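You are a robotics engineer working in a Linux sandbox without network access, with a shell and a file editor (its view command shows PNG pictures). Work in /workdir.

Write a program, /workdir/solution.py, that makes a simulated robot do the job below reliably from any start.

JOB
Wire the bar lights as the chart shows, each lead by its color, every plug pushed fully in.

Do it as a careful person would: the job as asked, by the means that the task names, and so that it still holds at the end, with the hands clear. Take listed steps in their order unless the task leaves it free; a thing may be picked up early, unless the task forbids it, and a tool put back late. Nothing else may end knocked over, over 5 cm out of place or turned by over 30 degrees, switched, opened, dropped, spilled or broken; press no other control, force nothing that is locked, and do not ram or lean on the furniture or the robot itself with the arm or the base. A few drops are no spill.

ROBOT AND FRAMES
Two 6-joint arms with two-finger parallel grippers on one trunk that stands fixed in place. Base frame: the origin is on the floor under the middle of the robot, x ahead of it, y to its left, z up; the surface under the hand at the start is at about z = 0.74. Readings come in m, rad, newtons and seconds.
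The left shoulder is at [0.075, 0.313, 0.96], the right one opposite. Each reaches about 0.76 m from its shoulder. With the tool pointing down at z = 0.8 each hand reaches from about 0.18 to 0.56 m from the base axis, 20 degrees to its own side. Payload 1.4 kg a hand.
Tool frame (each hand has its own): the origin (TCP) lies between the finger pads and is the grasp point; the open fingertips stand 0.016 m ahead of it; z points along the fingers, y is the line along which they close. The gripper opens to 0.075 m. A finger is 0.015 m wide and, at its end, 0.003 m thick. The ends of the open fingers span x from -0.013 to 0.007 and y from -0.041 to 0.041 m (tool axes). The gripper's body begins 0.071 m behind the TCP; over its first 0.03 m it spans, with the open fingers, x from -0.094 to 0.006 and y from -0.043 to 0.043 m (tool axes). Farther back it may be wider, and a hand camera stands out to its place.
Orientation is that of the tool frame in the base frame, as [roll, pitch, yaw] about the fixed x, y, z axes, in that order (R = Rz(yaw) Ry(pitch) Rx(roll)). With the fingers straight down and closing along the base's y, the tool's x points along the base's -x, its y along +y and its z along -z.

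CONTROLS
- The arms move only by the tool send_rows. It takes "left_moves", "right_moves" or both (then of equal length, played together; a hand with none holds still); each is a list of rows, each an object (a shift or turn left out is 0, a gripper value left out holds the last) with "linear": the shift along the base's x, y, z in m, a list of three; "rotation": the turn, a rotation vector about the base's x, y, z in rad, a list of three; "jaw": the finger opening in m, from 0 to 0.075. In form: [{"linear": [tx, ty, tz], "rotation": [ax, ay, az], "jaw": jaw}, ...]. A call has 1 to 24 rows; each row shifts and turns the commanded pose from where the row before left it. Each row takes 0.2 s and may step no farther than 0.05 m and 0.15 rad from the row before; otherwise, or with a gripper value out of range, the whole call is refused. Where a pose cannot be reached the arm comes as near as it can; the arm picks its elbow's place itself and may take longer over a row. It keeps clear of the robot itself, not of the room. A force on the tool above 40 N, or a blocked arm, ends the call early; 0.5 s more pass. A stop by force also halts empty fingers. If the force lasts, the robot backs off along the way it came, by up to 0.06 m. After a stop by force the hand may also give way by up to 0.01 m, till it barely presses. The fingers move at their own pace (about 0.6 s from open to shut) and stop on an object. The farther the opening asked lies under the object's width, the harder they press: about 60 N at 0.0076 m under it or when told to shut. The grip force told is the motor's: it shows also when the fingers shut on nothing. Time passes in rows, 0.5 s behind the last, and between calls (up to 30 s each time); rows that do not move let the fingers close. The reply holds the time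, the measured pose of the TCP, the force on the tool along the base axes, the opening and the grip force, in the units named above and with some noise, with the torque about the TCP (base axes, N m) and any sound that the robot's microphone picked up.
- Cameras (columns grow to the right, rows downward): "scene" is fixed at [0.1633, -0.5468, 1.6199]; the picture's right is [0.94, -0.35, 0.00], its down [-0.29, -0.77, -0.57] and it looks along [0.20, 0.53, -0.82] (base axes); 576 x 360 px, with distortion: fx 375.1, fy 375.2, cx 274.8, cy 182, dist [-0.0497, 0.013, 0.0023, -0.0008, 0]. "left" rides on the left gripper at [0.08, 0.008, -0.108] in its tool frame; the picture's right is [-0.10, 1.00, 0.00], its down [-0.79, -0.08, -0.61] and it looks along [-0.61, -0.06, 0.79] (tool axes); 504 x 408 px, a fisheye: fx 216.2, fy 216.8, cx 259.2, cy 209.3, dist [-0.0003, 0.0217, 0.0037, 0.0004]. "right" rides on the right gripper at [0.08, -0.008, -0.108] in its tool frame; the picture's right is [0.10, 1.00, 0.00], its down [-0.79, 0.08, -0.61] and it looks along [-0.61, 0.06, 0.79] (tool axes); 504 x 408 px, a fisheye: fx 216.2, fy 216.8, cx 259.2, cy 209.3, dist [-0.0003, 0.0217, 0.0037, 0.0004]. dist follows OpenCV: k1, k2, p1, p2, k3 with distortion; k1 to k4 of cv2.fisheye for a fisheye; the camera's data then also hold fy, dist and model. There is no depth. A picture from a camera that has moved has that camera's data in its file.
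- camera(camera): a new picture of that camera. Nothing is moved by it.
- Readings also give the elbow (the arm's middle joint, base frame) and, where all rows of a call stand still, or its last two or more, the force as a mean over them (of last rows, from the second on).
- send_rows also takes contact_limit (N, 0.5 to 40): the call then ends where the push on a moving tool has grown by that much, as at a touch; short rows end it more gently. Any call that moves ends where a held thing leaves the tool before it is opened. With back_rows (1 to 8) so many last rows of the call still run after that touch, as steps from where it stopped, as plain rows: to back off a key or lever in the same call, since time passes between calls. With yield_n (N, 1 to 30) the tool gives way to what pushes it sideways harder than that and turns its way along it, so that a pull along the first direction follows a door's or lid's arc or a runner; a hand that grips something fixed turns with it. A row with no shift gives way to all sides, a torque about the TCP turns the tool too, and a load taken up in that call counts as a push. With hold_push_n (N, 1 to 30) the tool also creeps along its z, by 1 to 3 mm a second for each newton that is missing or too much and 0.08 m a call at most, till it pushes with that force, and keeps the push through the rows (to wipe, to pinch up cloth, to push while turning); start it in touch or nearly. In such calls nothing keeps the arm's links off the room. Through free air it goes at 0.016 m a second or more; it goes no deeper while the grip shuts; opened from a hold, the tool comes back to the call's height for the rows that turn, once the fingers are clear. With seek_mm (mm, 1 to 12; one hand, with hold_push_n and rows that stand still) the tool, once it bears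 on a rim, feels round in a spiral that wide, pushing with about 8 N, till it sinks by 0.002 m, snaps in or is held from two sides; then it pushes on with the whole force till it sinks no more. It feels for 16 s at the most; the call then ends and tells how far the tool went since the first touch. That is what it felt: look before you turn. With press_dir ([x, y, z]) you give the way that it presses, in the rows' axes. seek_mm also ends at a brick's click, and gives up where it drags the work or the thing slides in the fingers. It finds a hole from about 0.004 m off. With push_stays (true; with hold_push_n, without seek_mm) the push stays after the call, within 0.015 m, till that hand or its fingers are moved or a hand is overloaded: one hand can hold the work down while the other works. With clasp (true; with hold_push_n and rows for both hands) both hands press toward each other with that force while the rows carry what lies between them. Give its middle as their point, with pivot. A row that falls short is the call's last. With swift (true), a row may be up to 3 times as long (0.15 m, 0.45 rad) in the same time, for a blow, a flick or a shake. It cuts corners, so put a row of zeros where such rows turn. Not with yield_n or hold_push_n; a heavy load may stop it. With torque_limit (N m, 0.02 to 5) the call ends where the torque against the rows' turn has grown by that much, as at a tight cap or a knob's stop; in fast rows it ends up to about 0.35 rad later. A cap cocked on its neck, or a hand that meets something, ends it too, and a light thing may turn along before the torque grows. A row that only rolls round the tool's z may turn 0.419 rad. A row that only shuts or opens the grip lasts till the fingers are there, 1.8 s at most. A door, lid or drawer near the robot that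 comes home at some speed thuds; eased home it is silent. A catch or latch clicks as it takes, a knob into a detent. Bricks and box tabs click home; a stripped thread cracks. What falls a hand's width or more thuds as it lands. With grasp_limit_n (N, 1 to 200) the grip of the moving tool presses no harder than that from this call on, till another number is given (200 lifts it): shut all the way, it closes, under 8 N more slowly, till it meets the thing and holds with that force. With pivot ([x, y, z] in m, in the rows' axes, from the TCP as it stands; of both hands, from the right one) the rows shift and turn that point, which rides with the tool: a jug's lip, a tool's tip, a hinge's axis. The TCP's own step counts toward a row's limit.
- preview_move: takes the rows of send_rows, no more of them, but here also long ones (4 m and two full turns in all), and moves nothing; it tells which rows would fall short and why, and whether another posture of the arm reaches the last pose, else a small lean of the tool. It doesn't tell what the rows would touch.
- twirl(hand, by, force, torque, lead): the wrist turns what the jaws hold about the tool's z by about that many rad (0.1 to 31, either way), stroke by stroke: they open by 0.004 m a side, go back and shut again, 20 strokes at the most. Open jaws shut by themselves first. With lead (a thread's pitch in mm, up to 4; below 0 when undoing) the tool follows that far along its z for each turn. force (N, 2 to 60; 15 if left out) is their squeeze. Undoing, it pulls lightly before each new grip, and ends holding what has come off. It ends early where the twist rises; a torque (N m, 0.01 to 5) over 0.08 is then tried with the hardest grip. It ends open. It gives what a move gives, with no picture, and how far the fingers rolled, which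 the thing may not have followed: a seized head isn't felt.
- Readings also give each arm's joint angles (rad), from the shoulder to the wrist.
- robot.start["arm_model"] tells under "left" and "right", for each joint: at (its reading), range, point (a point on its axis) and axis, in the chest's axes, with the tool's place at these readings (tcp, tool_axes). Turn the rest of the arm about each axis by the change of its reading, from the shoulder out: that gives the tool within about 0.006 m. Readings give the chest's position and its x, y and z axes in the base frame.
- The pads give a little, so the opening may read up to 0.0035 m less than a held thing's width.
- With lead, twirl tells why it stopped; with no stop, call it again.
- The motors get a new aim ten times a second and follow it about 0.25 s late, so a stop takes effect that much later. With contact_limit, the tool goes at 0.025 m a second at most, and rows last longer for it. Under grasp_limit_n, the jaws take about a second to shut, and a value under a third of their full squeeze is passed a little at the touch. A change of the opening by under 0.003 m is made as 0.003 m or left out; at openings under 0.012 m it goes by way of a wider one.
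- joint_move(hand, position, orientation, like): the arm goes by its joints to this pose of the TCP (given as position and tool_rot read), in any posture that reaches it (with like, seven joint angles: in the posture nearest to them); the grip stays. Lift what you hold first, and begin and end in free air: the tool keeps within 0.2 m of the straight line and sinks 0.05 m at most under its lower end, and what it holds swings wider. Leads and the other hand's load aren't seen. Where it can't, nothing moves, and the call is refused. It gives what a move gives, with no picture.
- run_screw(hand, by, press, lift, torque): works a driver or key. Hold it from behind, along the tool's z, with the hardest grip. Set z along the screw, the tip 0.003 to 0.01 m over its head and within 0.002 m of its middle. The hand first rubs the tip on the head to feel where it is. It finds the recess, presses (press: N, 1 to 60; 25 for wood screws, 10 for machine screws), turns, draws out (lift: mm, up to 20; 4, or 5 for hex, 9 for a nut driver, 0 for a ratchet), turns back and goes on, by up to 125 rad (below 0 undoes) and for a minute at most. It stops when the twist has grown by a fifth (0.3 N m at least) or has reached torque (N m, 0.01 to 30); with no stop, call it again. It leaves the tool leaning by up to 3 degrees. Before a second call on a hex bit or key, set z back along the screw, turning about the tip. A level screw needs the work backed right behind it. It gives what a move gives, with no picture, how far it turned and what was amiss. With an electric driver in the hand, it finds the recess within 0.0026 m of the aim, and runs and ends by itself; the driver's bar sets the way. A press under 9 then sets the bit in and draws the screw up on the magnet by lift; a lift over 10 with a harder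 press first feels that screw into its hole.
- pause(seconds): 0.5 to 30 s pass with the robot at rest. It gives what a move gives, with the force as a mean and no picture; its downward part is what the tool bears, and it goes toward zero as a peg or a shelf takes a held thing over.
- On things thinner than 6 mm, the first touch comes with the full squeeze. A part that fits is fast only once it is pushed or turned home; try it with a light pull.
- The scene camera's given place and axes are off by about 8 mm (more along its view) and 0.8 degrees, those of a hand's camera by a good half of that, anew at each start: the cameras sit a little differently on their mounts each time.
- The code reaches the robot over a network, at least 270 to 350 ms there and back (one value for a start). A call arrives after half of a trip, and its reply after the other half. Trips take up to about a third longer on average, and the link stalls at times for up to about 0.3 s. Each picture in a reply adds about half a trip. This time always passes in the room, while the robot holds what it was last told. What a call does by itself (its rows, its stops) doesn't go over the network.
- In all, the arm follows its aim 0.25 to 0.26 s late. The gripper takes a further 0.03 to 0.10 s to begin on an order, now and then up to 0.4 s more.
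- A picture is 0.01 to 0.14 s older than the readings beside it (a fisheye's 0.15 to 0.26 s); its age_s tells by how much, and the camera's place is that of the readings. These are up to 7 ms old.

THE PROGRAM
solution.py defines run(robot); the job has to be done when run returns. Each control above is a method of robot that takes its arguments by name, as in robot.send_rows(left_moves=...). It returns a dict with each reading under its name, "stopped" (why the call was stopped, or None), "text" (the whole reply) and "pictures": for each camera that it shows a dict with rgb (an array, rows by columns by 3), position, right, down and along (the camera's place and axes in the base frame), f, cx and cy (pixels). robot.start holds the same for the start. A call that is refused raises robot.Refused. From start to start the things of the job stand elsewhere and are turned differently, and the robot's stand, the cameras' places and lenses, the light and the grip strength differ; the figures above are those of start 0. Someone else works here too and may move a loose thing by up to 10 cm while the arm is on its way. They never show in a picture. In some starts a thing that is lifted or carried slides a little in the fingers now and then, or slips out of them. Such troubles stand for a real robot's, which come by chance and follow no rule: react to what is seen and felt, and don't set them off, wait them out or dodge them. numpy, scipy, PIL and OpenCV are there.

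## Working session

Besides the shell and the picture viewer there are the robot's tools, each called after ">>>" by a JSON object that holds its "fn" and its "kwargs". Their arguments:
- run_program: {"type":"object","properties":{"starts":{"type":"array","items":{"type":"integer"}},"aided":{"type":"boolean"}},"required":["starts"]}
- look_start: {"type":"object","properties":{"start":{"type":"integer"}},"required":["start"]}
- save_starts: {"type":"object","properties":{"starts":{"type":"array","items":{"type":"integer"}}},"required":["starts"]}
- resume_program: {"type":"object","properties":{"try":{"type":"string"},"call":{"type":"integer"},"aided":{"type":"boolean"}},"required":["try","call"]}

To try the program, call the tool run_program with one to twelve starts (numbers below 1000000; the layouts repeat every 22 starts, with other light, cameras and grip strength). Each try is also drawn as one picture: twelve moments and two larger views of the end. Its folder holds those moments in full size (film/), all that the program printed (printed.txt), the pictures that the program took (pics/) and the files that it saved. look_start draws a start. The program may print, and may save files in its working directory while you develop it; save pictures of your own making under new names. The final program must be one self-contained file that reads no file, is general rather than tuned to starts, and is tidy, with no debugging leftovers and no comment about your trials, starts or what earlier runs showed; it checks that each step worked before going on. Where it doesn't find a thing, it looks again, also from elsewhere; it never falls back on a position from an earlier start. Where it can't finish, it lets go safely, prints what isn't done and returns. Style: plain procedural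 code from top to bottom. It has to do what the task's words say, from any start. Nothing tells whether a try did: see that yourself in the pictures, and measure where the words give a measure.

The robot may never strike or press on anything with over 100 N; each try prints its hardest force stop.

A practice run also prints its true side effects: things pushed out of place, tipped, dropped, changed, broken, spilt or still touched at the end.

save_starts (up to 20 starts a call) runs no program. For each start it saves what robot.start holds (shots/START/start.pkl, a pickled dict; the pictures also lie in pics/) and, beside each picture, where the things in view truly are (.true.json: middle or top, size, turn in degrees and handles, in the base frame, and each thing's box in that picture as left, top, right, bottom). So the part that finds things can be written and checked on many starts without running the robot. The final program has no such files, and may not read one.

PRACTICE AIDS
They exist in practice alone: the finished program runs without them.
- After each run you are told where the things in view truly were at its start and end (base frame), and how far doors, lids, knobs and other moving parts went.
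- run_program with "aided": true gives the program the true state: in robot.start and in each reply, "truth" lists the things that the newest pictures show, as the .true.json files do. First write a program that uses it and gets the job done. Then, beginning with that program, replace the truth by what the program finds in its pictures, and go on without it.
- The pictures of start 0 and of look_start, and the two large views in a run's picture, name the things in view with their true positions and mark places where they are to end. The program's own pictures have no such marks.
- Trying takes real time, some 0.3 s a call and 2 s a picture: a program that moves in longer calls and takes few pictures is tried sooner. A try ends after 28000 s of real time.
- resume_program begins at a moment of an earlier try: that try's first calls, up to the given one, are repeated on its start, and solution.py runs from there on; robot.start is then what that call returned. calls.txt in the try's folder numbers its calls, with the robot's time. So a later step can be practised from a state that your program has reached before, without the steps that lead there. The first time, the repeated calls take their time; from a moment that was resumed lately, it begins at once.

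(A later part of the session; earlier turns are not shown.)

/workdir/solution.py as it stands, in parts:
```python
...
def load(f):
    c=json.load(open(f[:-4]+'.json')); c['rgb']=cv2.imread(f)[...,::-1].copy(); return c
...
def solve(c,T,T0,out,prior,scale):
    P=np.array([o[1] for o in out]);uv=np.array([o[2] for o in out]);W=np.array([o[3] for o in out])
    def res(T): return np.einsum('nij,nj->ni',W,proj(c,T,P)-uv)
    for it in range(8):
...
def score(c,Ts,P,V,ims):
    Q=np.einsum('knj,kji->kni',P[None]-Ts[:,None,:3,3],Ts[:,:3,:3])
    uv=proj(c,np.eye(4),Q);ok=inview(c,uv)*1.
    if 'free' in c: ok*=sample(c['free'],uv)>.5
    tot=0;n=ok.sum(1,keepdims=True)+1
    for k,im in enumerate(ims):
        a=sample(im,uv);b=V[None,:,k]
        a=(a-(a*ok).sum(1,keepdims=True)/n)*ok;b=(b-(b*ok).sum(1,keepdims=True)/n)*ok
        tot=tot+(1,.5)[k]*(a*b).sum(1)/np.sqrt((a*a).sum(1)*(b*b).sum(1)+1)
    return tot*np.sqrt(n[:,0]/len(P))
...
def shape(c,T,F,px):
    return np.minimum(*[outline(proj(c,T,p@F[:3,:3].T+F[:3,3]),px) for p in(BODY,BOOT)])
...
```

```bash
mkdir -p /workdir/s && cd /workdir/s && cat > p0_head.py <<'EOF'
"""Wires the bar lights as the chart shows.

Everything is planned in the bar's frame: the origin lies on the table under the middle of the
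socket faces, x points into the sockets, y to the left and z up. Poses are 4 x 4 matrices.
"""
from itertools import product

import cv2
import numpy as np
from scipy.optimize import least_squares
from scipy.spatial.transform import Rotation

MM = 0.001
X, Y, Z = np.eye(3)
RNG = np.random.default_rng(0)


# ---------------------------------------------------------------- poses and lenses

def turn(w):
    angle = np.linalg.norm(w)
    if angle < 1e-12:
        return np.eye(3)
    x, y, z = w / angle
    K = np.array([[0, -z, y], [z, 0, -x], [-y, x, 0]])
    return np.eye(3) + np.sin(angle) * K + (1 - np.cos(angle)) * K @ K


def frame(position, axes=np.eye(3)):
    T = np.eye(4)
    T[:3, :3], T[:3, 3] = axes, position
    return T


def nudge(T, step):
    return frame(T[:3, 3] + step[:3], turn(np.asarray(step[3:6])) @ T[:3, :3])


def shifted(T, shift):
    return frame(T[:3, 3] + shift, T[:3, :3])


def gap(A, B):
    """The shift and turn that take pose B to pose A."""
    return np.r_[A[:3, 3] - B[:3, 3], Rotation.from_matrix(A[:3, :3] @ B[:3, :3].T).as_rotvec()]


def place(T, points):
    return points @ T[:3, :3].T + T[:3, 3]


def heading(yaw, pitch=0, roll=0):
    """Axes whose x is turned left by yaw and raised by pitch (degrees)."""
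    return Rotation.from_euler('xyz', [roll, -pitch, yaw], degrees=True).as_matrix()


def hand_pose(position, yaw=0, pitch=0, roll=0):
    """A tool pose: at pitch 0 the fingers point down, with more they swing toward the heading."""
    return frame(position, heading(yaw, pitch, roll) @ np.diag([-1., 1, -1]))


def upright(axes):
    U, _, V = np.linalg.svd(np.array(axes).T)
    return U @ V


def project(lens, eye, points):
    Q = (points - eye[:3, 3]) @ eye[:3, :3]
    r = np.hypot(Q[..., 0], Q[..., 1]) + 1e-12
    t = np.arctan2(r, Q[..., 2])
    k, t2 = lens['dist'], t * t
    scale = t * (1 + t2 * (k[0] + t2 * (k[1] + t2 * (k[2] + t2 * k[3])))) / r
    return Q[..., :2] * scale[..., None] * [lens['f'], lens['fy']] + [lens['cx'], lens['cy']]


def in_view(lens, uv):
    rows, columns = lens['rgb'].shape[:2]
    u, v = uv[..., 0], uv[..., 1]
    inside = (u > 3) & (u < columns - 4) & (v > 3) & (v < rows - 4)
    return inside & (np.hypot(u - lens['cx'], v - lens['cy']) < 1.11 * lens['f'])


def sample(image, uv, how=cv2.INTER_LINEAR):
    flat = np.float32(uv).reshape(-1, uv.shape[-2], 2)
    return cv2.remap(image, flat, None, how).reshape(uv.shape[:-1] + image.shape[2:])


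EOF
cat > p1_bar.py <<'EOF'
# ---------------------------------------------------------------- the bar

G=dict(dr=.255,dm=.158,sp=.021,am=-.106,wh=-.1865,bl=-.267,hole=.025,lab=.040,board=.012,ledge=.005,top=.0505,depth=.0545,half=.31,textx=.0285,ds=.02,ss=.036,lampx=.0285,lampz=.0545,lampw=.029,spw=.075,foot=.012,rear=.0545,textz=.0505)


def arc(u, v, ru, rv, start, end):
    t = np.radians(np.linspace(start, end, 17))
    return list(zip(u + ru * np.cos(t), v + rv * np.sin(t)))


LETTERS = {
    'IN': [[(-5.6, -4.2), (-5.6, 4.2)], [(-1.6, -4.2), (-1.6, 4.2), (5.4, -4.2), (5.4, 4.2)]],
    'OUT': [arc(-9.3, 0, 4, 4.3, 0, 360), [(-2, 4.2)] + arc(1.1, -1.3, 3.1, 3, 180, 360) + [(4.2, 4.2)],
            [(7.3, 4.2), (13.6, 4.2)], [(10.4, 4.2), (10.4, -4.2)]],
    'A': [[(-3.7, -4.2), (0, 4.3), (3.7, -4.2)], [(-2.5, -1.9), (2.5, -1.9)]],
    'B': [[(-3.2, .2)] + arc(1, 2.2, 2.1, 2, -90, 90) + [(-3.2, 4.2), (-3.2, -4.2)] + arc(1.2, -2, 2.3, 2.2, -90, 90)],
    'C': [arc(.1, 0, 3.9, 4.3, 40, 320)]}


def drawn(width, height, strokes, pen):
    """A pattern with 2 px to the mm, from strokes given in mm about its middle."""
    image = np.zeros((height * 8, width * 8), np.uint8)
    for stroke in strokes:
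        line = np.int32([((u + width / 2) * 8, (height / 2 - v) * 8) for u, v in stroke])
        cv2.polylines(image, [line], False, 255, int(pen * 8))
    return cv2.resize(np.float32(image) / 255, (width * 2, height * 2), interpolation=cv2.INTER_AREA)


def sockets(G):
    return [('OUT',G['dr'],-1),('IN',G['dm']+G['ds'],-1),('OUT',G['dm']-G['ds'],-1)]+[(n,G['sp']+(1.5-i)*G['ss'],1) for i,n in enumerate(['IN','A','B','C'])]+[('IN',G[k],1) for k in ('am','wh','bl')]


def boxes(G):
    B=[([0,y-w,0],[G['depth'],y+w,G['top']]) for y,w in [(G['dr'],.035),(G['dm'],.04),(G['sp'],G['spw']),(G['am'],G['lampw']),(G['wh'],G['lampw']),(G['bl'],G['lampw'])]]
    return np.array(B+[([-G['ledge'],-G['half'],0],[G['depth']+G['ledge'],G['half'],G['board']])])


def bar_marks(G):
    """What can be matched on the bar: kind, middle, the pattern's up direction and the pattern."""
    marks = []
    dot = [[(0, 0), (0, 0)]]
    for i, (label, y, ink) in enumerate(sockets(G)):
        width = {'IN': 22, 'OUT': 34}.get(label, 18)
        marks.append(('label', np.array([0, y, G['lab']]), Z, ink * drawn(width, 15, LETTERS[label], 2)))
        ring = drawn(14, 14, [arc(0, 0, 3.6, 3.6, 0, 360)], 1.3) - .3 * drawn(14, 14, dot, 5.5)
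        marks.append(('hole', np.array([0, y, G['hole']]), Z, ring if 3 <= i <= 6 else -drawn(14, 14, dot, 6)))
    for y in np.arange(-.29, .3, .029):
        marks.append(('edge', np.array([-G['ledge'], y, G['board'] / 2]), Z, -drawn(16, 22, [[(-20, 0), (20, 0)]], 12)))
    step = drawn(16, 10, [[(-20, -10), (20, -10)]], 20)
    along_splitter = G['sp'] + np.array([-.054, -.018, .018, .054])
    for y in list(along_splitter) + [G[k] for k in ('am', 'wh', 'bl')]:
        marks.append(('edge', np.array([0, y, G['foot']]), Z, step[2:-2]))
    for y in along_splitter:
        marks.append(('edge', np.array([G['rear'], y, G['top']]), X, -step))
    marks.append(('text', np.array([G['textx'], G['sp'], G['textz']]), X, drawn(104, 24, [[(-40, 0), (40, 0)]], 9)))
    for k, sign in (('am', 1), ('bl', -1)):
        marks.append(('lamp', np.array([G['lampx'], G[k], G['lampz']]), X, sign * drawn(58, 58, dot, 46)))
    return marks


def bar_swatches():
    """Points on and before the bar, with their rough brightness and warmth."""
    rows = []
    for y in np.arange(-.33, .331, .01):
        rows.append((-.02, y, 0, .85, 0))
        if abs(y) < .305:
            rows.append((-.008, y, .004, .4, .1))
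        for i, (low, high) in enumerate(BAR[:6]):
            if low[1] + .003 < y < high[1] - .003:
                rows += [(0, y, z, (.55, .75, .15, .3, .3, .3)[i], 0) for z in (.014, .028)]
                for x in (.008, .02, .034, .046):
                    if i > 2 and np.hypot(x - .027, y - (low[1] + high[1]) / 2) < .022:
                        rows.append((x, y, .052) + ((.6, .6), (.85, 0), (.55, -.5))[i - 3])
                    else:
                        rows.append((x, y, .048, (.6, .85, .2, .45, .45, .45)[i], 0))
    return np.array(rows)


BAR = boxes(G)
MARKS = bar_marks(G)
SWATCHES = bar_swatches()
TRUST = {'label': 1, 'hole': .8, 'edge': .4, 'text': .4, 'lamp': .25}


def behind_bar(eye, points, grow=-MM):
    """Which points the bar hides from this camera."""
    ray = (points - eye[:3, 3] + 1e-9)[..., None, :]
    a, b = (BAR[:, 0] - grow - eye[:3, 3]) / ray, (BAR[:, 1] + grow - eye[:3, 3]) / ray
    enter, leave = np.minimum(a, b).max(-1), np.maximum(a, b).min(-1)
    return ((enter < leave) & (enter > 0) & (enter < 1)).any(-1)


def likeness(picture, eyes, blur):
    """How much the picture looks like the bar, for each of these camera poses."""
    Q = np.einsum('knj,kji->kni', SWATCHES[:, :3] - eyes[:, None, :3, 3], eyes[:, :3, :3])
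    uv = project(picture, np.eye(4), Q)
    shown = sample(picture['free'], uv)
    count = shown.sum(1, keepdims=True) + 1
    total = 0
    for name, expected, weight in (('grey', SWATCHES[:, 3], 1), ('warm', SWATCHES[:, 4], .5)):
        found = sample(cv2.GaussianBlur(picture[name], (0, 0), blur), uv)
        a, b = [(v - (v * shown).sum(1, keepdims=True) / count) * shown for v in (found, expected)]
        total += weight * (a * b).sum(1) / np.sqrt((a * a).sum(1) * (b * b).sum(1) + 1)
    return total * np.sqrt(count[:, 0] / len(SWATCHES))


def rough_eye(picture, eye, doubt):
    """A random search about eye for the camera pose that explains the picture best."""
    spread = doubt * np.array([.02] * 3 + [.05] * 3)
    mean, cover = np.zeros(6), np.diag(spread ** 2)
    for count in [500] * 2 + [200] * 12:
        steps = RNG.multivariate_normal(mean, cover, count)
        score = likeness(picture, np.array([nudge(eye, s) for s in steps]), 1.5) - .004 * ((steps / spread) ** 2).sum(1)
        best = steps[np.argsort(-score)[:20]]
        mean, cover = best.mean(0), np.cov(best.T) + .25 * cover
    return nudge(eye, mean)


def peak(a, b, c):
    return .5 * (a - c) / min(a - 2 * b + c, -1e-9)


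def match_marks(picture, eye, reach):
    """Looks for each mark within reach px of its expected place. Gives kind, point, pixel, weights."""
    found = []
    for index, (kind, middle, up, pattern) in enumerate(MARKS):
        h, w = pattern.shape
        axes = np.array([-Y, up]) * MM
        probes = middle + np.array([[0, 0], [1, 0], [0, 1], [-w / 5, 0], [w / 5, 0], [0, -h / 5], [0, h / 5]]) @ axes
        uv = project(picture, eye, probes)
        view = eye[:3, 3] - middle
        if np.cross(-Y, up) @ view < .2 * np.linalg.norm(view) or sample(picture['free'], uv).min() < .5 \
                or behind_bar(eye, probes[[0, 3, 4]]).any():
            continue
        per_px = np.linalg.inv((uv[1:3] - uv[0]).T)
        grain = np.linalg.norm(per_px, axis=1)
        if kind in ('label', 'hole') and grain.max() > 4.2:
            continue
        edge = kind == 'edge'
        ru, rv = np.int32(np.clip(2 * reach * grain, 3, 50)) * [not edge, 1]
        u, v = np.meshgrid(np.arange(w + 2 * ru) - (w - 1) / 2 - ru, (h - 1) / 2 + rv - np.arange(h + 2 * rv))
        pixels = project(picture, eye, middle + np.dstack([u, v]) / 2 @ axes)
        patch = sample(picture['warm' if kind == 'lamp' else 'grey'], pixels, cv2.INTER_CUBIC)
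        soft = cv2.GaussianBlur(pattern, (0, 0), 1.6 * grain[0], sigmaY=1.6 * grain[1], borderType=cv2.BORDER_REPLICATE)
        score = cv2.matchTemplate(patch, soft, cv2.TM_CCOEFF_NORMED)
        i, j = np.unravel_index(score.argmax(), score.shape)
        if score[i, j] < (.8 if edge else .65) or i in (0, 2 * rv) or (not edge and j in (0, 2 * ru)):
            continue
        offset = np.array([0 if edge else j - ru + peak(*score[i, j - 1:j + 2]), rv - i - peak(*score[i - 1:i + 2, j])])
        weights = np.array([per_px[1] / grain[1], [0, 0]]) if edge else np.eye(2)
        found.append((kind, middle, project(picture, eye, middle + offset / 2 @ axes), weights * TRUST[kind], index))
    return found


def fit_eye(picture, guess, doubt, reaches):
    """The camera's pose from the bar's marks, with its information matrix; None where too few fit."""
    eye = guess
    for reach in reaches:
        found = match_marks(picture, eye, reach)
        if len(found) < 6:
            return None
        kinds, points, pixels, weights, index = map(np.array, zip(*found))

        def misfit(T):
            return np.einsum('nij,nj->ni', weights, project(picture, T, points) - pixels).ravel()

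        for _ in range(8):
            r = misfit(eye)
            slope = np.stack([(misfit(nudge(eye, e)) - r) / 1e-5 for e in np.eye(6) * 1e-5], 1)
            size = np.linalg.norm(r.reshape(-1, 2), axis=1)
            w = np.repeat(1 / (1 + (6 * size / reach) ** 2), 2) / .2 ** 2
            information = slope.T @ (w[:, None] * slope)
            pull = slope.T @ (w * r) + gap(eye, guess) / doubt ** 2
            eye = nudge(eye, -np.linalg.solve(information + np.diag(doubt ** -2.), pull))
    good = size < .7
    picture['found'] = [f for f, g in zip(found, good) if g]  #DEV
    if (kinds[good] == 'label').sum() < 3 or good.sum() < max(10, .7 * len(good)):
        return None
    return eye, information


EOF
cat > p2_arm.py <<'EOF'
# ---------------------------------------------------------------- the arms

JOINTS = [0, 1, 3, 4, 5, 6]                            # the third of the seven readings never moves
DRAG = np.array([3, 14, 9, 7, 6, 4]) * 1e-3            # how far friction keeps a joint behind its command
STIFFNESS = np.array([80., 80, 80, 10, 10, 10])        # N m / rad
# What an arm learns of itself: joint offsets, its camera's mount, where the bar stands, backlash.
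ERROR_SIZES = np.r_[[.06] * 6, .004, .004, .005, [.006] * 3, .2, .2, .02, [.002] * 6]
BAR_GUESS = np.array([.5, 0, .74])
ARMS = {}


def read_pose(reply, name):
    return frame(reply[name + '_position'], Rotation.from_euler('xyz', reply[name + '_tool_rot']).as_matrix())


def new_arm(start, name):
    model, chest, lens = start['arm_model'][name], np.array(start['chest position']), start['pictures'][name]
    axes, at = np.array(model['axis'])[JOINTS], np.array(model['at'])[JOINTS]
    eye = frame(lens['position'], upright([lens['right'], lens['down'], lens['along']]))
    return dict(name=name, side=1 if name == 'left' else -1, at=at, range=np.array(model['range'])[JOINTS].T,
                points=np.array(model['point'])[JOINTS] + chest, axes=axes / np.linalg.norm(axes, axis=1)[:, None],
                home=frame(chest + model['tcp'], upright(model['tool_axes'])), lens=lens,
                mount=np.linalg.inv(read_pose(start, name)) @ eye, errors=np.zeros(21), views=[], tips=[],
                q=at, command=at, slack=np.zeros(6), jaw=start[name + '_grip_width'], force=np.zeros(3), parked=False)


def forward(arm, q):
    """The tool's pose in the base frame by the robot's own model, and its Jacobian."""
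    R, t, axes, points = np.eye(3), np.zeros(3), [], []
    for axis, point, angle in zip(arm['axes'], arm['points'], q - arm['at']):
        axes.append(R @ axis)
        points.append(R @ point + t)
        R = R @ turn(axis * angle)
        t = points[-1] - R @ point
    T = frame(t, R) @ arm['home']
    return T, np.vstack([np.cross(axes, T[:3, 3] - points).T, np.transpose(axes)])


def inverse(arm, goal, q):
    scale = np.array([1, 1, 1, .2, .2, .2])
    for _ in range(30):
        T, J = forward(arm, q)
        error, J = gap(goal, T) * scale, J * scale[:, None]
        if np.linalg.norm(error) < 2e-5:
            break
        step = np.linalg.solve(J.T @ J + 1e-5 * np.eye(6), J.T @ error)
        before, q = q, np.clip(q + step * min(1, .5 / abs(step).max()), *(arm['range'] + [[-.15], [.15]]))
        if abs(q - before).max() < 1e-4:
            break
    return q, np.linalg.norm(error)


def hand_at(arm, q=None, slack=None, errors=None):
    """Where the tool truly is, in the bar's frame."""
    q, slack, errors = [arm[k] if v is None else v for k, v in (('q', q), ('slack', slack), ('errors', errors))]
    return shifted(forward(arm, q + errors[:6] + errors[15:] * slack)[0], errors[12:15] - BAR_GUESS)


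def mount_of(arm):
    return nudge(arm['mount'], arm['errors'][6:12])


def joints_for(arm, goal, seed=None, margin=.04):
    """The joint readings at which the tool truly is at goal; None where it is out of reach."""
    goal, offsets = shifted(goal, BAR_GUESS - arm['errors'][12:15]), arm['errors'][:6]
    if seed is None:
        away = goal[:3, 3] - .15 * goal[:3, 2] - arm['points'][0]
        seed = np.array([-np.arctan2(away[1], away[0]), .7, 1.4, .5, 1.57, 0])
    q, error = inverse(arm, goal, seed + offsets)
    q = q - offsets
    if error < 3e-4 and min((q - arm['range'][0]).min(), (arm['range'][1] - q).min()) > margin:
        return q


def calibrate(arm):
    def misfit(x):
        errors = x * ERROR_SIZES
        mount = nudge(arm['mount'], errors[6:12])
        views = [W @ gap(eye, hand_at(arm, q, slack, errors) @ mount) for q, slack, eye, W in arm['views']]
        tips = [(project(arm['lens'], mount, point) - uv) / [.4, 1] for point, uv in arm['tips']]
        return np.concatenate([x] + views + tips)

    arm['errors'] = least_squares(misfit, arm['errors'] / ERROR_SIZES, loss='soft_l1', f_scale=2.5, max_nfev=8).x * ERROR_SIZES


# ---------------------------------------------------------------- the gripper's shape and the room it needs

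# Cuts through a finger along the tool's z: z, x of its slanted edge, thickness.
FINGER = np.array([(16, -5, 2), (8, -12.5, 3.2), (0, -20, 4.5), (-10, -29, 7), (-19, -37, 10.5), (-28, -45, 14),
                   (-35, -60, 17), (-42, -75, 20), (-55, -80, 23), (-71, -94, 23)]) * MM
HOUSING = np.array(list(product(np.linspace(-.094, .006, 5), np.linspace(-.05, .05, 5), (-.071, -.1)))
                   + list(product((-.08, -.044, -.008), (-.035, .035), (-.14, -.18, -.22)))
                   + list(product((.03, .064, .096), (-.022, .022), (-.094, -.124))))
OBSTACLES = np.concatenate([
    BAR, [([.008, y - .02, 0], [.048, y + .02, z]) for y, z in ((G['dm'], .068), (G['am'], .06), (G['wh'], .06), (G['bl'], .06))],
    [([.2 + .3 * z, -.22, 0], [.6, .22, z + .04]) for z in np.arange(0, .25, .04)],
    [([-.2, .37, 0], [.6, 1, .075]), ([-.2, -1, 0], [.6, -.39, .05])]])


def finger_points(jaw, side):
    """One finger's corners and edges, cut by cut."""
    return np.array([[(x, side * (jaw / 2 + y), z) for x in np.linspace(front, .006, 5) for y in (0, thick)]
                     for z, front, thick in FINGER])


def gripper_points(jaw):
    return np.concatenate([finger_points(jaw, side).reshape(-1, 3) for side in (-1, 1)] + [HOUSING])


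def clearance(points):
    """How near the points come to the bar, the chart's stand and the things at either side."""
    out = np.maximum(OBSTACLES[:, 0] - points[:, None], points[:, None] - OBSTACLES[:, 1])
    return (np.linalg.norm(np.maximum(out, 0), axis=-1) + np.minimum(out.max(-1), 0)).min()


def headroom(hand, jaw):
    points = place(hand, gripper_points(jaw))
    return min(clearance(points), points[:, 2].min())


def unhidden(arm, jaw, rim):
    """1 where the hand's camera sees past its own gripper, keeping rim px off it."""
    lens, mount = arm['lens'], mount_of(arm)
    hidden = np.zeros(lens['rgb'].shape[:2], np.uint8)
    parts = [HOUSING[HOUSING[:, 0] < .01]]
    for side in (-1, 1):
        cuts = finger_points(jaw, side)
        parts += [np.r_[a, b] for a, b in zip(cuts, cuts[1:])]
    for part in parts:
        cv2.fillConvexPoly(hidden, cv2.convexHull(np.int32(16 * project(lens, mount, part))), 1, shift=4)
    hidden = cv2.dilate(hidden, np.ones((2 * rim + 1, 2 * rim + 1)))
    pixels = np.dstack(np.meshgrid(np.arange(hidden.shape[1]), np.arange(hidden.shape[0])))
    return np.float32(in_view(lens, pixels) & (hidden == 0))


# ---------------------------------------------------------------- moving

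def send(robot, arm, rows, **options):
    reply = robot.send_rows(**{arm['name'] + '_moves': rows}, **options)
    q = inverse(arm, read_pose(reply, arm['name']), np.array(reply[arm['name'] + '_joint angles'])[JOINTS])[0]
    arm.update(slack=np.clip(arm['slack'] + (q - arm['q']) / .002, -1, 1), q=q, parked=False,
               jaw=reply[arm['name'] + '_grip_width'], force=np.array(reply[arm['name'] + '_contact_force']))
    arm['cut short'] = bool(reply['stopped']) or 'out of reach' in reply['text']
    log_move(arm, reply)  #DEV
    return reply


def command(robot, arm, path, pace=1., jaw=None):
    """Leads the commanded joints along path, easing in and out. False where the robot cut it short."""
    path = np.array([arm['command']] + list(path))
    fine = np.concatenate([np.linspace(a, b, 6, endpoint=False) for a, b in zip(path, path[1:])] + [path[-1:]])
    poses = [forward(arm, q)[0] for q in fine]
    steps = np.array([gap(b, a) for a, b in zip(poses, poses[1:])])
    effort = np.maximum(np.linalg.norm(steps[:, :3], axis=1) / .04, np.linalg.norm(steps[:, 3:], axis=1) / .13)
    effort = np.r_[0, np.cumsum(effort + 1e-6)]
    count = int(effort[-1] / pace) + 2 + 3 * (effort[-1] > .5)
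    speeds = np.minimum(np.minimum(np.arange(count) + 1, np.arange(count, 0, -1) - .5), 3)
    marks = np.r_[0, np.cumsum(speeds)] / speeds.sum() * effort[-1]
    poses = [forward(arm, q)[0] for q in np.array([np.interp(marks, effort, joint) for joint in fine.T]).T]
    rows = [dict(linear=list(s[:3]), rotation=list(s[3:])) for s in (gap(b, a) for a, b in zip(poses, poses[1:]))]
    if jaw is not None:
        rows[0]['jaw'] = jaw
    for i in range(0, len(rows), 24):
        send(robot, arm, rows[i:i + 24])
        if arm['cut short']:
            arm['command'] = arm['q']
            return False
    arm['command'] = path[-1]
    return True


def drive(robot, arm, path, pace=1., jaw=None):
    """Moves through these joint readings in free air, leading each joint by its friction and backlash."""
    aims, last, aim = [], arm['q'] + arm['errors'][15:] * arm['slack'], arm['command']
    for q in path:
        way = np.sign(q - last) * (abs(q - last) > .0012)
        aim = np.where(way == 0, aim, q + way * (DRAG - arm['errors'][15:]))
        last = np.where(way == 0, last, q)
        aims.append(aim)
    done = command(robot, arm, aims, pace, jaw)
    arm['command'] = arm['q'] + np.clip(arm['command'] - arm['q'] + way * .1 * done, -DRAG, DRAG)
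    return done


def glide(robot, arm, goals, pace=.5, jaw=None):
    """Moves the tool in straight lines through these poses."""
    path, pose = [arm['q']], hand_at(arm)
    for goal in goals:
        step = gap(goal, pose)
        count = int(max(np.linalg.norm(step[:3]) / .03, np.linalg.norm(step[3:]) / .2)) + 1
        for k in range(1, count + 1):
            path.append(joints_for(arm, nudge(pose, step * k / count), path[-1], 0))
            if path[-1] is None:
                return False
        pose = goal
    return drive(robot, arm, path[1:], pace, jaw)


def settle(robot, arm, goal, within, tries=4):
    for _ in range(tries):
        if np.linalg.norm(gap(goal, hand_at(arm)) * [1, 1, 1, .04, .04, .04]) > within:
            glide(robot, arm, [goal], .3)


def raised(arm, q, height):
    """Joint readings that lift the tool from q by about height, letting it tilt as the arm needs."""
    for _ in range(4):
        J = forward(arm, q)[1] * np.array([1, 1, 1, .1, .1, .1])[:, None]
        q = np.clip(q + np.linalg.solve(J.T @ J + 1e-3 * np.eye(6), J[2] * height / 4), *(arm['range'] + [[.03], [-.03]]))
    return q


def travel(robot, arm, q, jaw=None, pace=1., room=.035):
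    """Goes to the joint readings q, in an arc high enough to clear everything."""
    other = ARMS['right' if arm['name'] == 'left' else 'left']
    if not other['parked'] and q is not arm.get('rest'):
        park(robot, other)
    shares = np.linspace(0, 1, 9)
    line = [arm['q'] + (q - arm['q']) * s for s in shares]
    wide = max(arm['jaw'], jaw or 0)
    needed = min([room] + [headroom(hand_at(arm, end), wide) - .002 for end in (arm['q'], q)])
    for height in (0, .03, .06, .1, .15):
        path = [raised(arm, p, height * min(1, 5 * s, 5 - 5 * s)) if height else p for p, s in zip(line, shares)]
        if all(headroom(hand_at(arm, p), wide) > needed for p in path[1:-1]):
            break
    return drive(robot, arm, path[1:], pace, jaw)


def park(robot, arm):
    """Takes the hand up and out to its own side."""
    arm['rest'] = inverse(arm, hand_pose([.26, arm['side'] * .45, 1.], arm['side'] * 15, 10), arm['at'])[0]
    travel(robot, arm, arm['rest'])
    arm['parked'] = True


def set_jaw(robot, arm, jaw):
    send(robot, arm, [{'jaw': jaw}, {}, {}])


EOF
cat > p3_look.py <<'EOF'
# ---------------------------------------------------------------- looking

def look(robot, arm):
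    reply = robot.camera(camera=arm['name'])  #DEV
    picture = dict(reply['pictures'][arm['name']])
    log_picture(arm, picture, reply)  #DEV
    return prepared(arm, picture)


def prepared(arm, picture):
    rgb = np.float32(picture['rgb']) / 255
    picture.update(eye=hand_at(arm) @ mount_of(arm), free=unhidden(arm, arm['jaw'], 2 if arm['tips'] else 6), grey=rgb.mean(2),
                   warm=(rgb[..., 0] - rgb[..., 2]) / (rgb[..., 0] + rgb[..., 2] + .1))
    return picture


def learn_from(arm, picture, eye):
    """Adds the bar as this picture shows it to what the arm knows of itself."""
    fit = fit_eye(picture, eye, np.array([.02] * 3 + [.06] * 3), (8, 4, 2.5))
    if fit:
        cover = 2 * np.linalg.inv(fit[1] + np.eye(6)) + np.diag([.0004] * 3 + [.002] * 3) ** 2
        arm['views'].append((arm['q'], arm['slack'], fit[0], np.linalg.cholesky(np.linalg.inv(cover)).T))
        say('view', gap(fit[0], picture['eye']) * [1e3, 1e3, 1e3, 57, 57, 57], len(picture['found']))  #DEV
        calibrate(arm)
    return bool(fit)


def find_bar(arm, picture):
    shifts = np.array(list(product(np.arange(-.16, .161, .01), np.arange(-.26, .261, .015), [0])))
    score = likeness(picture, np.array([shifted(picture['eye'], s) for s in shifts]), 3)
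    for _ in range(6):
        shift = shifts[score.argmax()]
        score[np.linalg.norm(shifts - shift, axis=1) < .04] = -9
        if learn_from(arm, picture, rough_eye(picture, shifted(picture['eye'], shift), 1)):
            return True
    return False


def finger_tip(grey, near):
    """The pixel at which a finger's dark outline has grown 6 px wide."""
    u, v = np.int32(near)
    window = grey[v - 25:v + 35, u - 30:u + 31]
    dark, bright = np.percentile(window, [5, 70])
    cover = np.clip((bright - window) / (bright - dark), 0, 1)
    parts = cv2.connectedComponents(np.uint8(cover > .6))[1]
    finger = parts == np.bincount(parts[-1], cover[-1] > .6).argmax()
    cover = np.clip((cover - .1) / .8, 0, 1) * cv2.dilate(np.uint8(finger), np.ones((5, 5)))
    widths = cover.sum(1)
    i = max(1, np.argmax(widths > 6))
    column = np.average(np.arange(61), weights=cover[i - 1:i + 1].sum(0) + 1e-9)
    return np.array([u - 30 + column, v - 25 + np.interp(6, widths[i - 1:i + 1], [i - 1, i])])


# Poses from which the left hand sees the bar (mirrored for the right): x, y, z, yaw, pitch, roll.
STUDY_POSES = [(-.06, .2, .15, -10, 30, 10), (-.05, .24, .13, -45, 20, -10), (-.07, .04, .11, 25, 15, 10),
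               (-.04, .08, .075, 0, 30, 0), (-.05, -.06, .1, -50, 35, -10), (-.02, .16, .2, -30, 15, 0),
               (-.08, .12, .14, -20, 5, 15), (-.04, .16, .08, 30, 40, -10), (0, .1, .12, -70, 15, 15),
               (0, .2, .11, 60, 20, -15), (-.06, .12, .1, 0, 20, 0), (-.06, .02, .12, -20, 25, 0)]


def study_bar(robot, arm):
    """Finds the bar, and learns from several views of it where the hand and its camera truly are."""
    side, greys = arm['side'], []
    for x, y in ((-.12, .12), (-.12, 0), (-.16, .24), (-.06, .1)):
        q = joints_for(arm, hand_pose([x, side * y, .18], 0, 20))
        if q is not None and travel(robot, arm, q, .075) and find_bar(arm, look(robot, arm)):
            break
    else:
        return False
    for x, y, z, yaw, pitch, roll in STUDY_POSES:
        q = joints_for(arm, hand_pose([x, side * y, z], side * yaw, pitch, side * roll))
        if len(arm['views']) < 12 and q is not None and travel(robot, arm, q):
            picture = look(robot, arm)
            greys.append(picture['grey'])
            if len(arm['views']) < 4 or not learn_from(arm, picture, picture['eye']):
                learn_from(arm, picture, rough_eye(picture, picture['eye'], .5))
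    if len(arm['views']) < 5:
        return False
    for tip in np.array([[.006, -.0393, .012], [.006, .0393, .012]]):
        arm['tips'].append((tip, finger_tip(np.max(greys, 0), project(arm['lens'], mount_of(arm), tip))))
    calibrate(arm)
    say('errors', arm['errors'] * 1e3)  #DEV
    return True


def sharpness(lens, free, eye, points):
    """How well a camera at eye shows these points on the table, from 0 to 1."""
    view = eye[:3, 3] - points
    distance = np.linalg.norm(view, axis=-1)
    grain = distance / lens['f'] / np.sqrt(np.clip(view[..., 2] / distance, .01, 1))
    shown = (sample(free, project(lens, eye, points)) > .9) & ~behind_bar(eye, points)
    return shown * np.clip((.002 - grain) / .001, 0, 1)


def best_view(points, weights, busy=None):
    """The arm and joint readings from which the weighted points are seen best."""
    middle, options = np.average(points, 0, weights), []
    for arm in ARMS.values():
        free, mount = unhidden(arm, 0, 12), mount_of(arm)
        for _ in range(500):
            eye = middle * [1, 1, 0] + RNG.uniform([-.12, -.25, .16], [.04, .25, .28])
            hand = hand_pose([0, 0, 0], *RNG.uniform([-100, -10, -25], [100, 30, 25]))
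            hand[:3, 3] = eye - (hand @ mount)[:3, 3]
            gain = sharpness(arm['lens'], free, hand @ mount, points) @ weights
            options.append((gain * (.85 if arm['parked'] else 1), arm, hand))
    for gain, arm, hand in sorted(options, key=lambda option: -option[0]):
        q = joints_for(arm, hand, margin=.08) if headroom(hand, .03) > .03 else None
        if q is not None:
            return arm, q


EOF
cat > dev.py <<'EOF'
import pickle, time
np.set_printoptions(precision=1, suppress=True, linewidth=200)
LOG = []
def say(*a): print(*a)
def state(arm): return {k: np.copy(arm[k]) for k in ('q', 'slack', 'errors', 'jaw', 'command')}
def log_move(arm, reply):
    extra = [l for l in reply['text'].split('\n') if not l.startswith(('left_', 'right_', 'chest', 'time', 'left joints', 'right joints', 'stops so far', 'stopped in'))]
    if extra or reply['stopped']: print('  !', reply['time'], reply['stopped'], extra)
    LOG.append(('move', arm['name'], {k: v for k, v in reply.items() if k not in ('text', 'truth')}, state(arm)))
def log_picture(arm, picture, reply): LOG.append(('pic', arm['name'], dict(picture), state(arm), reply.get('truth')))
def dump(robot): pickle.dump((LOG, ARMS, robot.start), open('log.pkl', 'wb'))
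def show(arm, tag):
    F = hand_at(arm); print(tag, F[:3, 3] * 1e3, Rotation.from_matrix(F[:3, :3] @ np.diag([-1., 1, -1])).as_euler('xyz', degrees=True), arm['force'], arm['jaw'])
EOF
cat > e5.py <<'EOF'
def run(robot):
    for name in ('left', 'right'):
        ARMS[name] = new_arm(robot.start, name)
    for arm in ARMS.values():
        print(study_bar(robot, arm))
        for y in (.25, .12, .02):
            F = hand_pose([-.05, arm['side'] * y, .036], 0, 30); travel(robot, arm, joints_for(arm, shifted(F, .06 * Z)), .012)
            glide(robot, arm, [F]); e = [gap(F, hand_at(arm))[:3] * 1e3]
            for k in range(3):
                settle(robot, arm, F, .0005, 1); e.append(gap(F, hand_at(arm))[:3] * 1e3)
            print(*e); p = look(robot, arm); glide(robot, arm, [shifted(F, .06 * Z)])
    points = np.array(list(product(list(np.arange(-.17, 0, .025)) + list(np.arange(.07, .2, .025)), np.arange(-.36, .37, .03), [.006])))
    need = np.ones(len(points))
    for k in range(6):
        t = time.time(); arm, q = best_view(points, need ** 2 + 1e-6); t = time.time() - t
        travel(robot, arm, q, 0); p = look(robot, arm)
        need = np.minimum(need, 1 - sharpness(p, p['free'], p['eye'], points)); show(arm, (arm['name'], round(t, 1), round(need.mean(), 2), (need > .8).sum()))
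    dump(robot)
EOF
cat > b.sh <<'EOF'
#!/bin/bash
cd /workdir/s; cat p[0-9]_*.py dev.py > lib.py; cat lib.py "$@" > ../solution.py; cd ..; python3 -c "import solution"
EOF
chmod +x b.sh; ./b.sh e5.py; cat > t.py <<'EOF'
from lib import *
S=pickle.load(open('../shots/3/start.pkl','rb'))
for n in('left','right'):ARMS[n]=new_arm(S,n)
a=ARMS['left'];print(gap(forward(a,a['q'])[0],read_pose(S,'left'))*1e3)
t=time.time();print(joints_for(a,hand_pose([-.05,.1,.1],0,30)),time.time()-t)
t=time.time();print(joints_for(a,hand_pose([.35,.1,.1],0,0)),time.time()-t)
points = np.array(list(product(list(np.arange(-.17, 0, .025)) + list(np.arange(.07, .2, .025)), np.arange(-.36, .37, .03), [.006])))
t=time.time();a,q=best_view(points,np.ones(len(points)));print(a['name'],hand_at(a,q)*100,time.time()-t)
EOF
python3 t.py
```

```text
[-0.1  0.   0.1  0.9  0.5  0.6]
[0.5 0.5 1.8 0.4 1.8 0.5] 0.0034379959106445312
None 0.013161897659301758
right [[-45.3 -85.5  25.3  -0.9]
 [-88.   38.2 -28.2  -9.2]
 [ 14.4 -35.  -92.5  10.9]
 [  0.    0.    0.  100. ]] 0.5233936309814453
```

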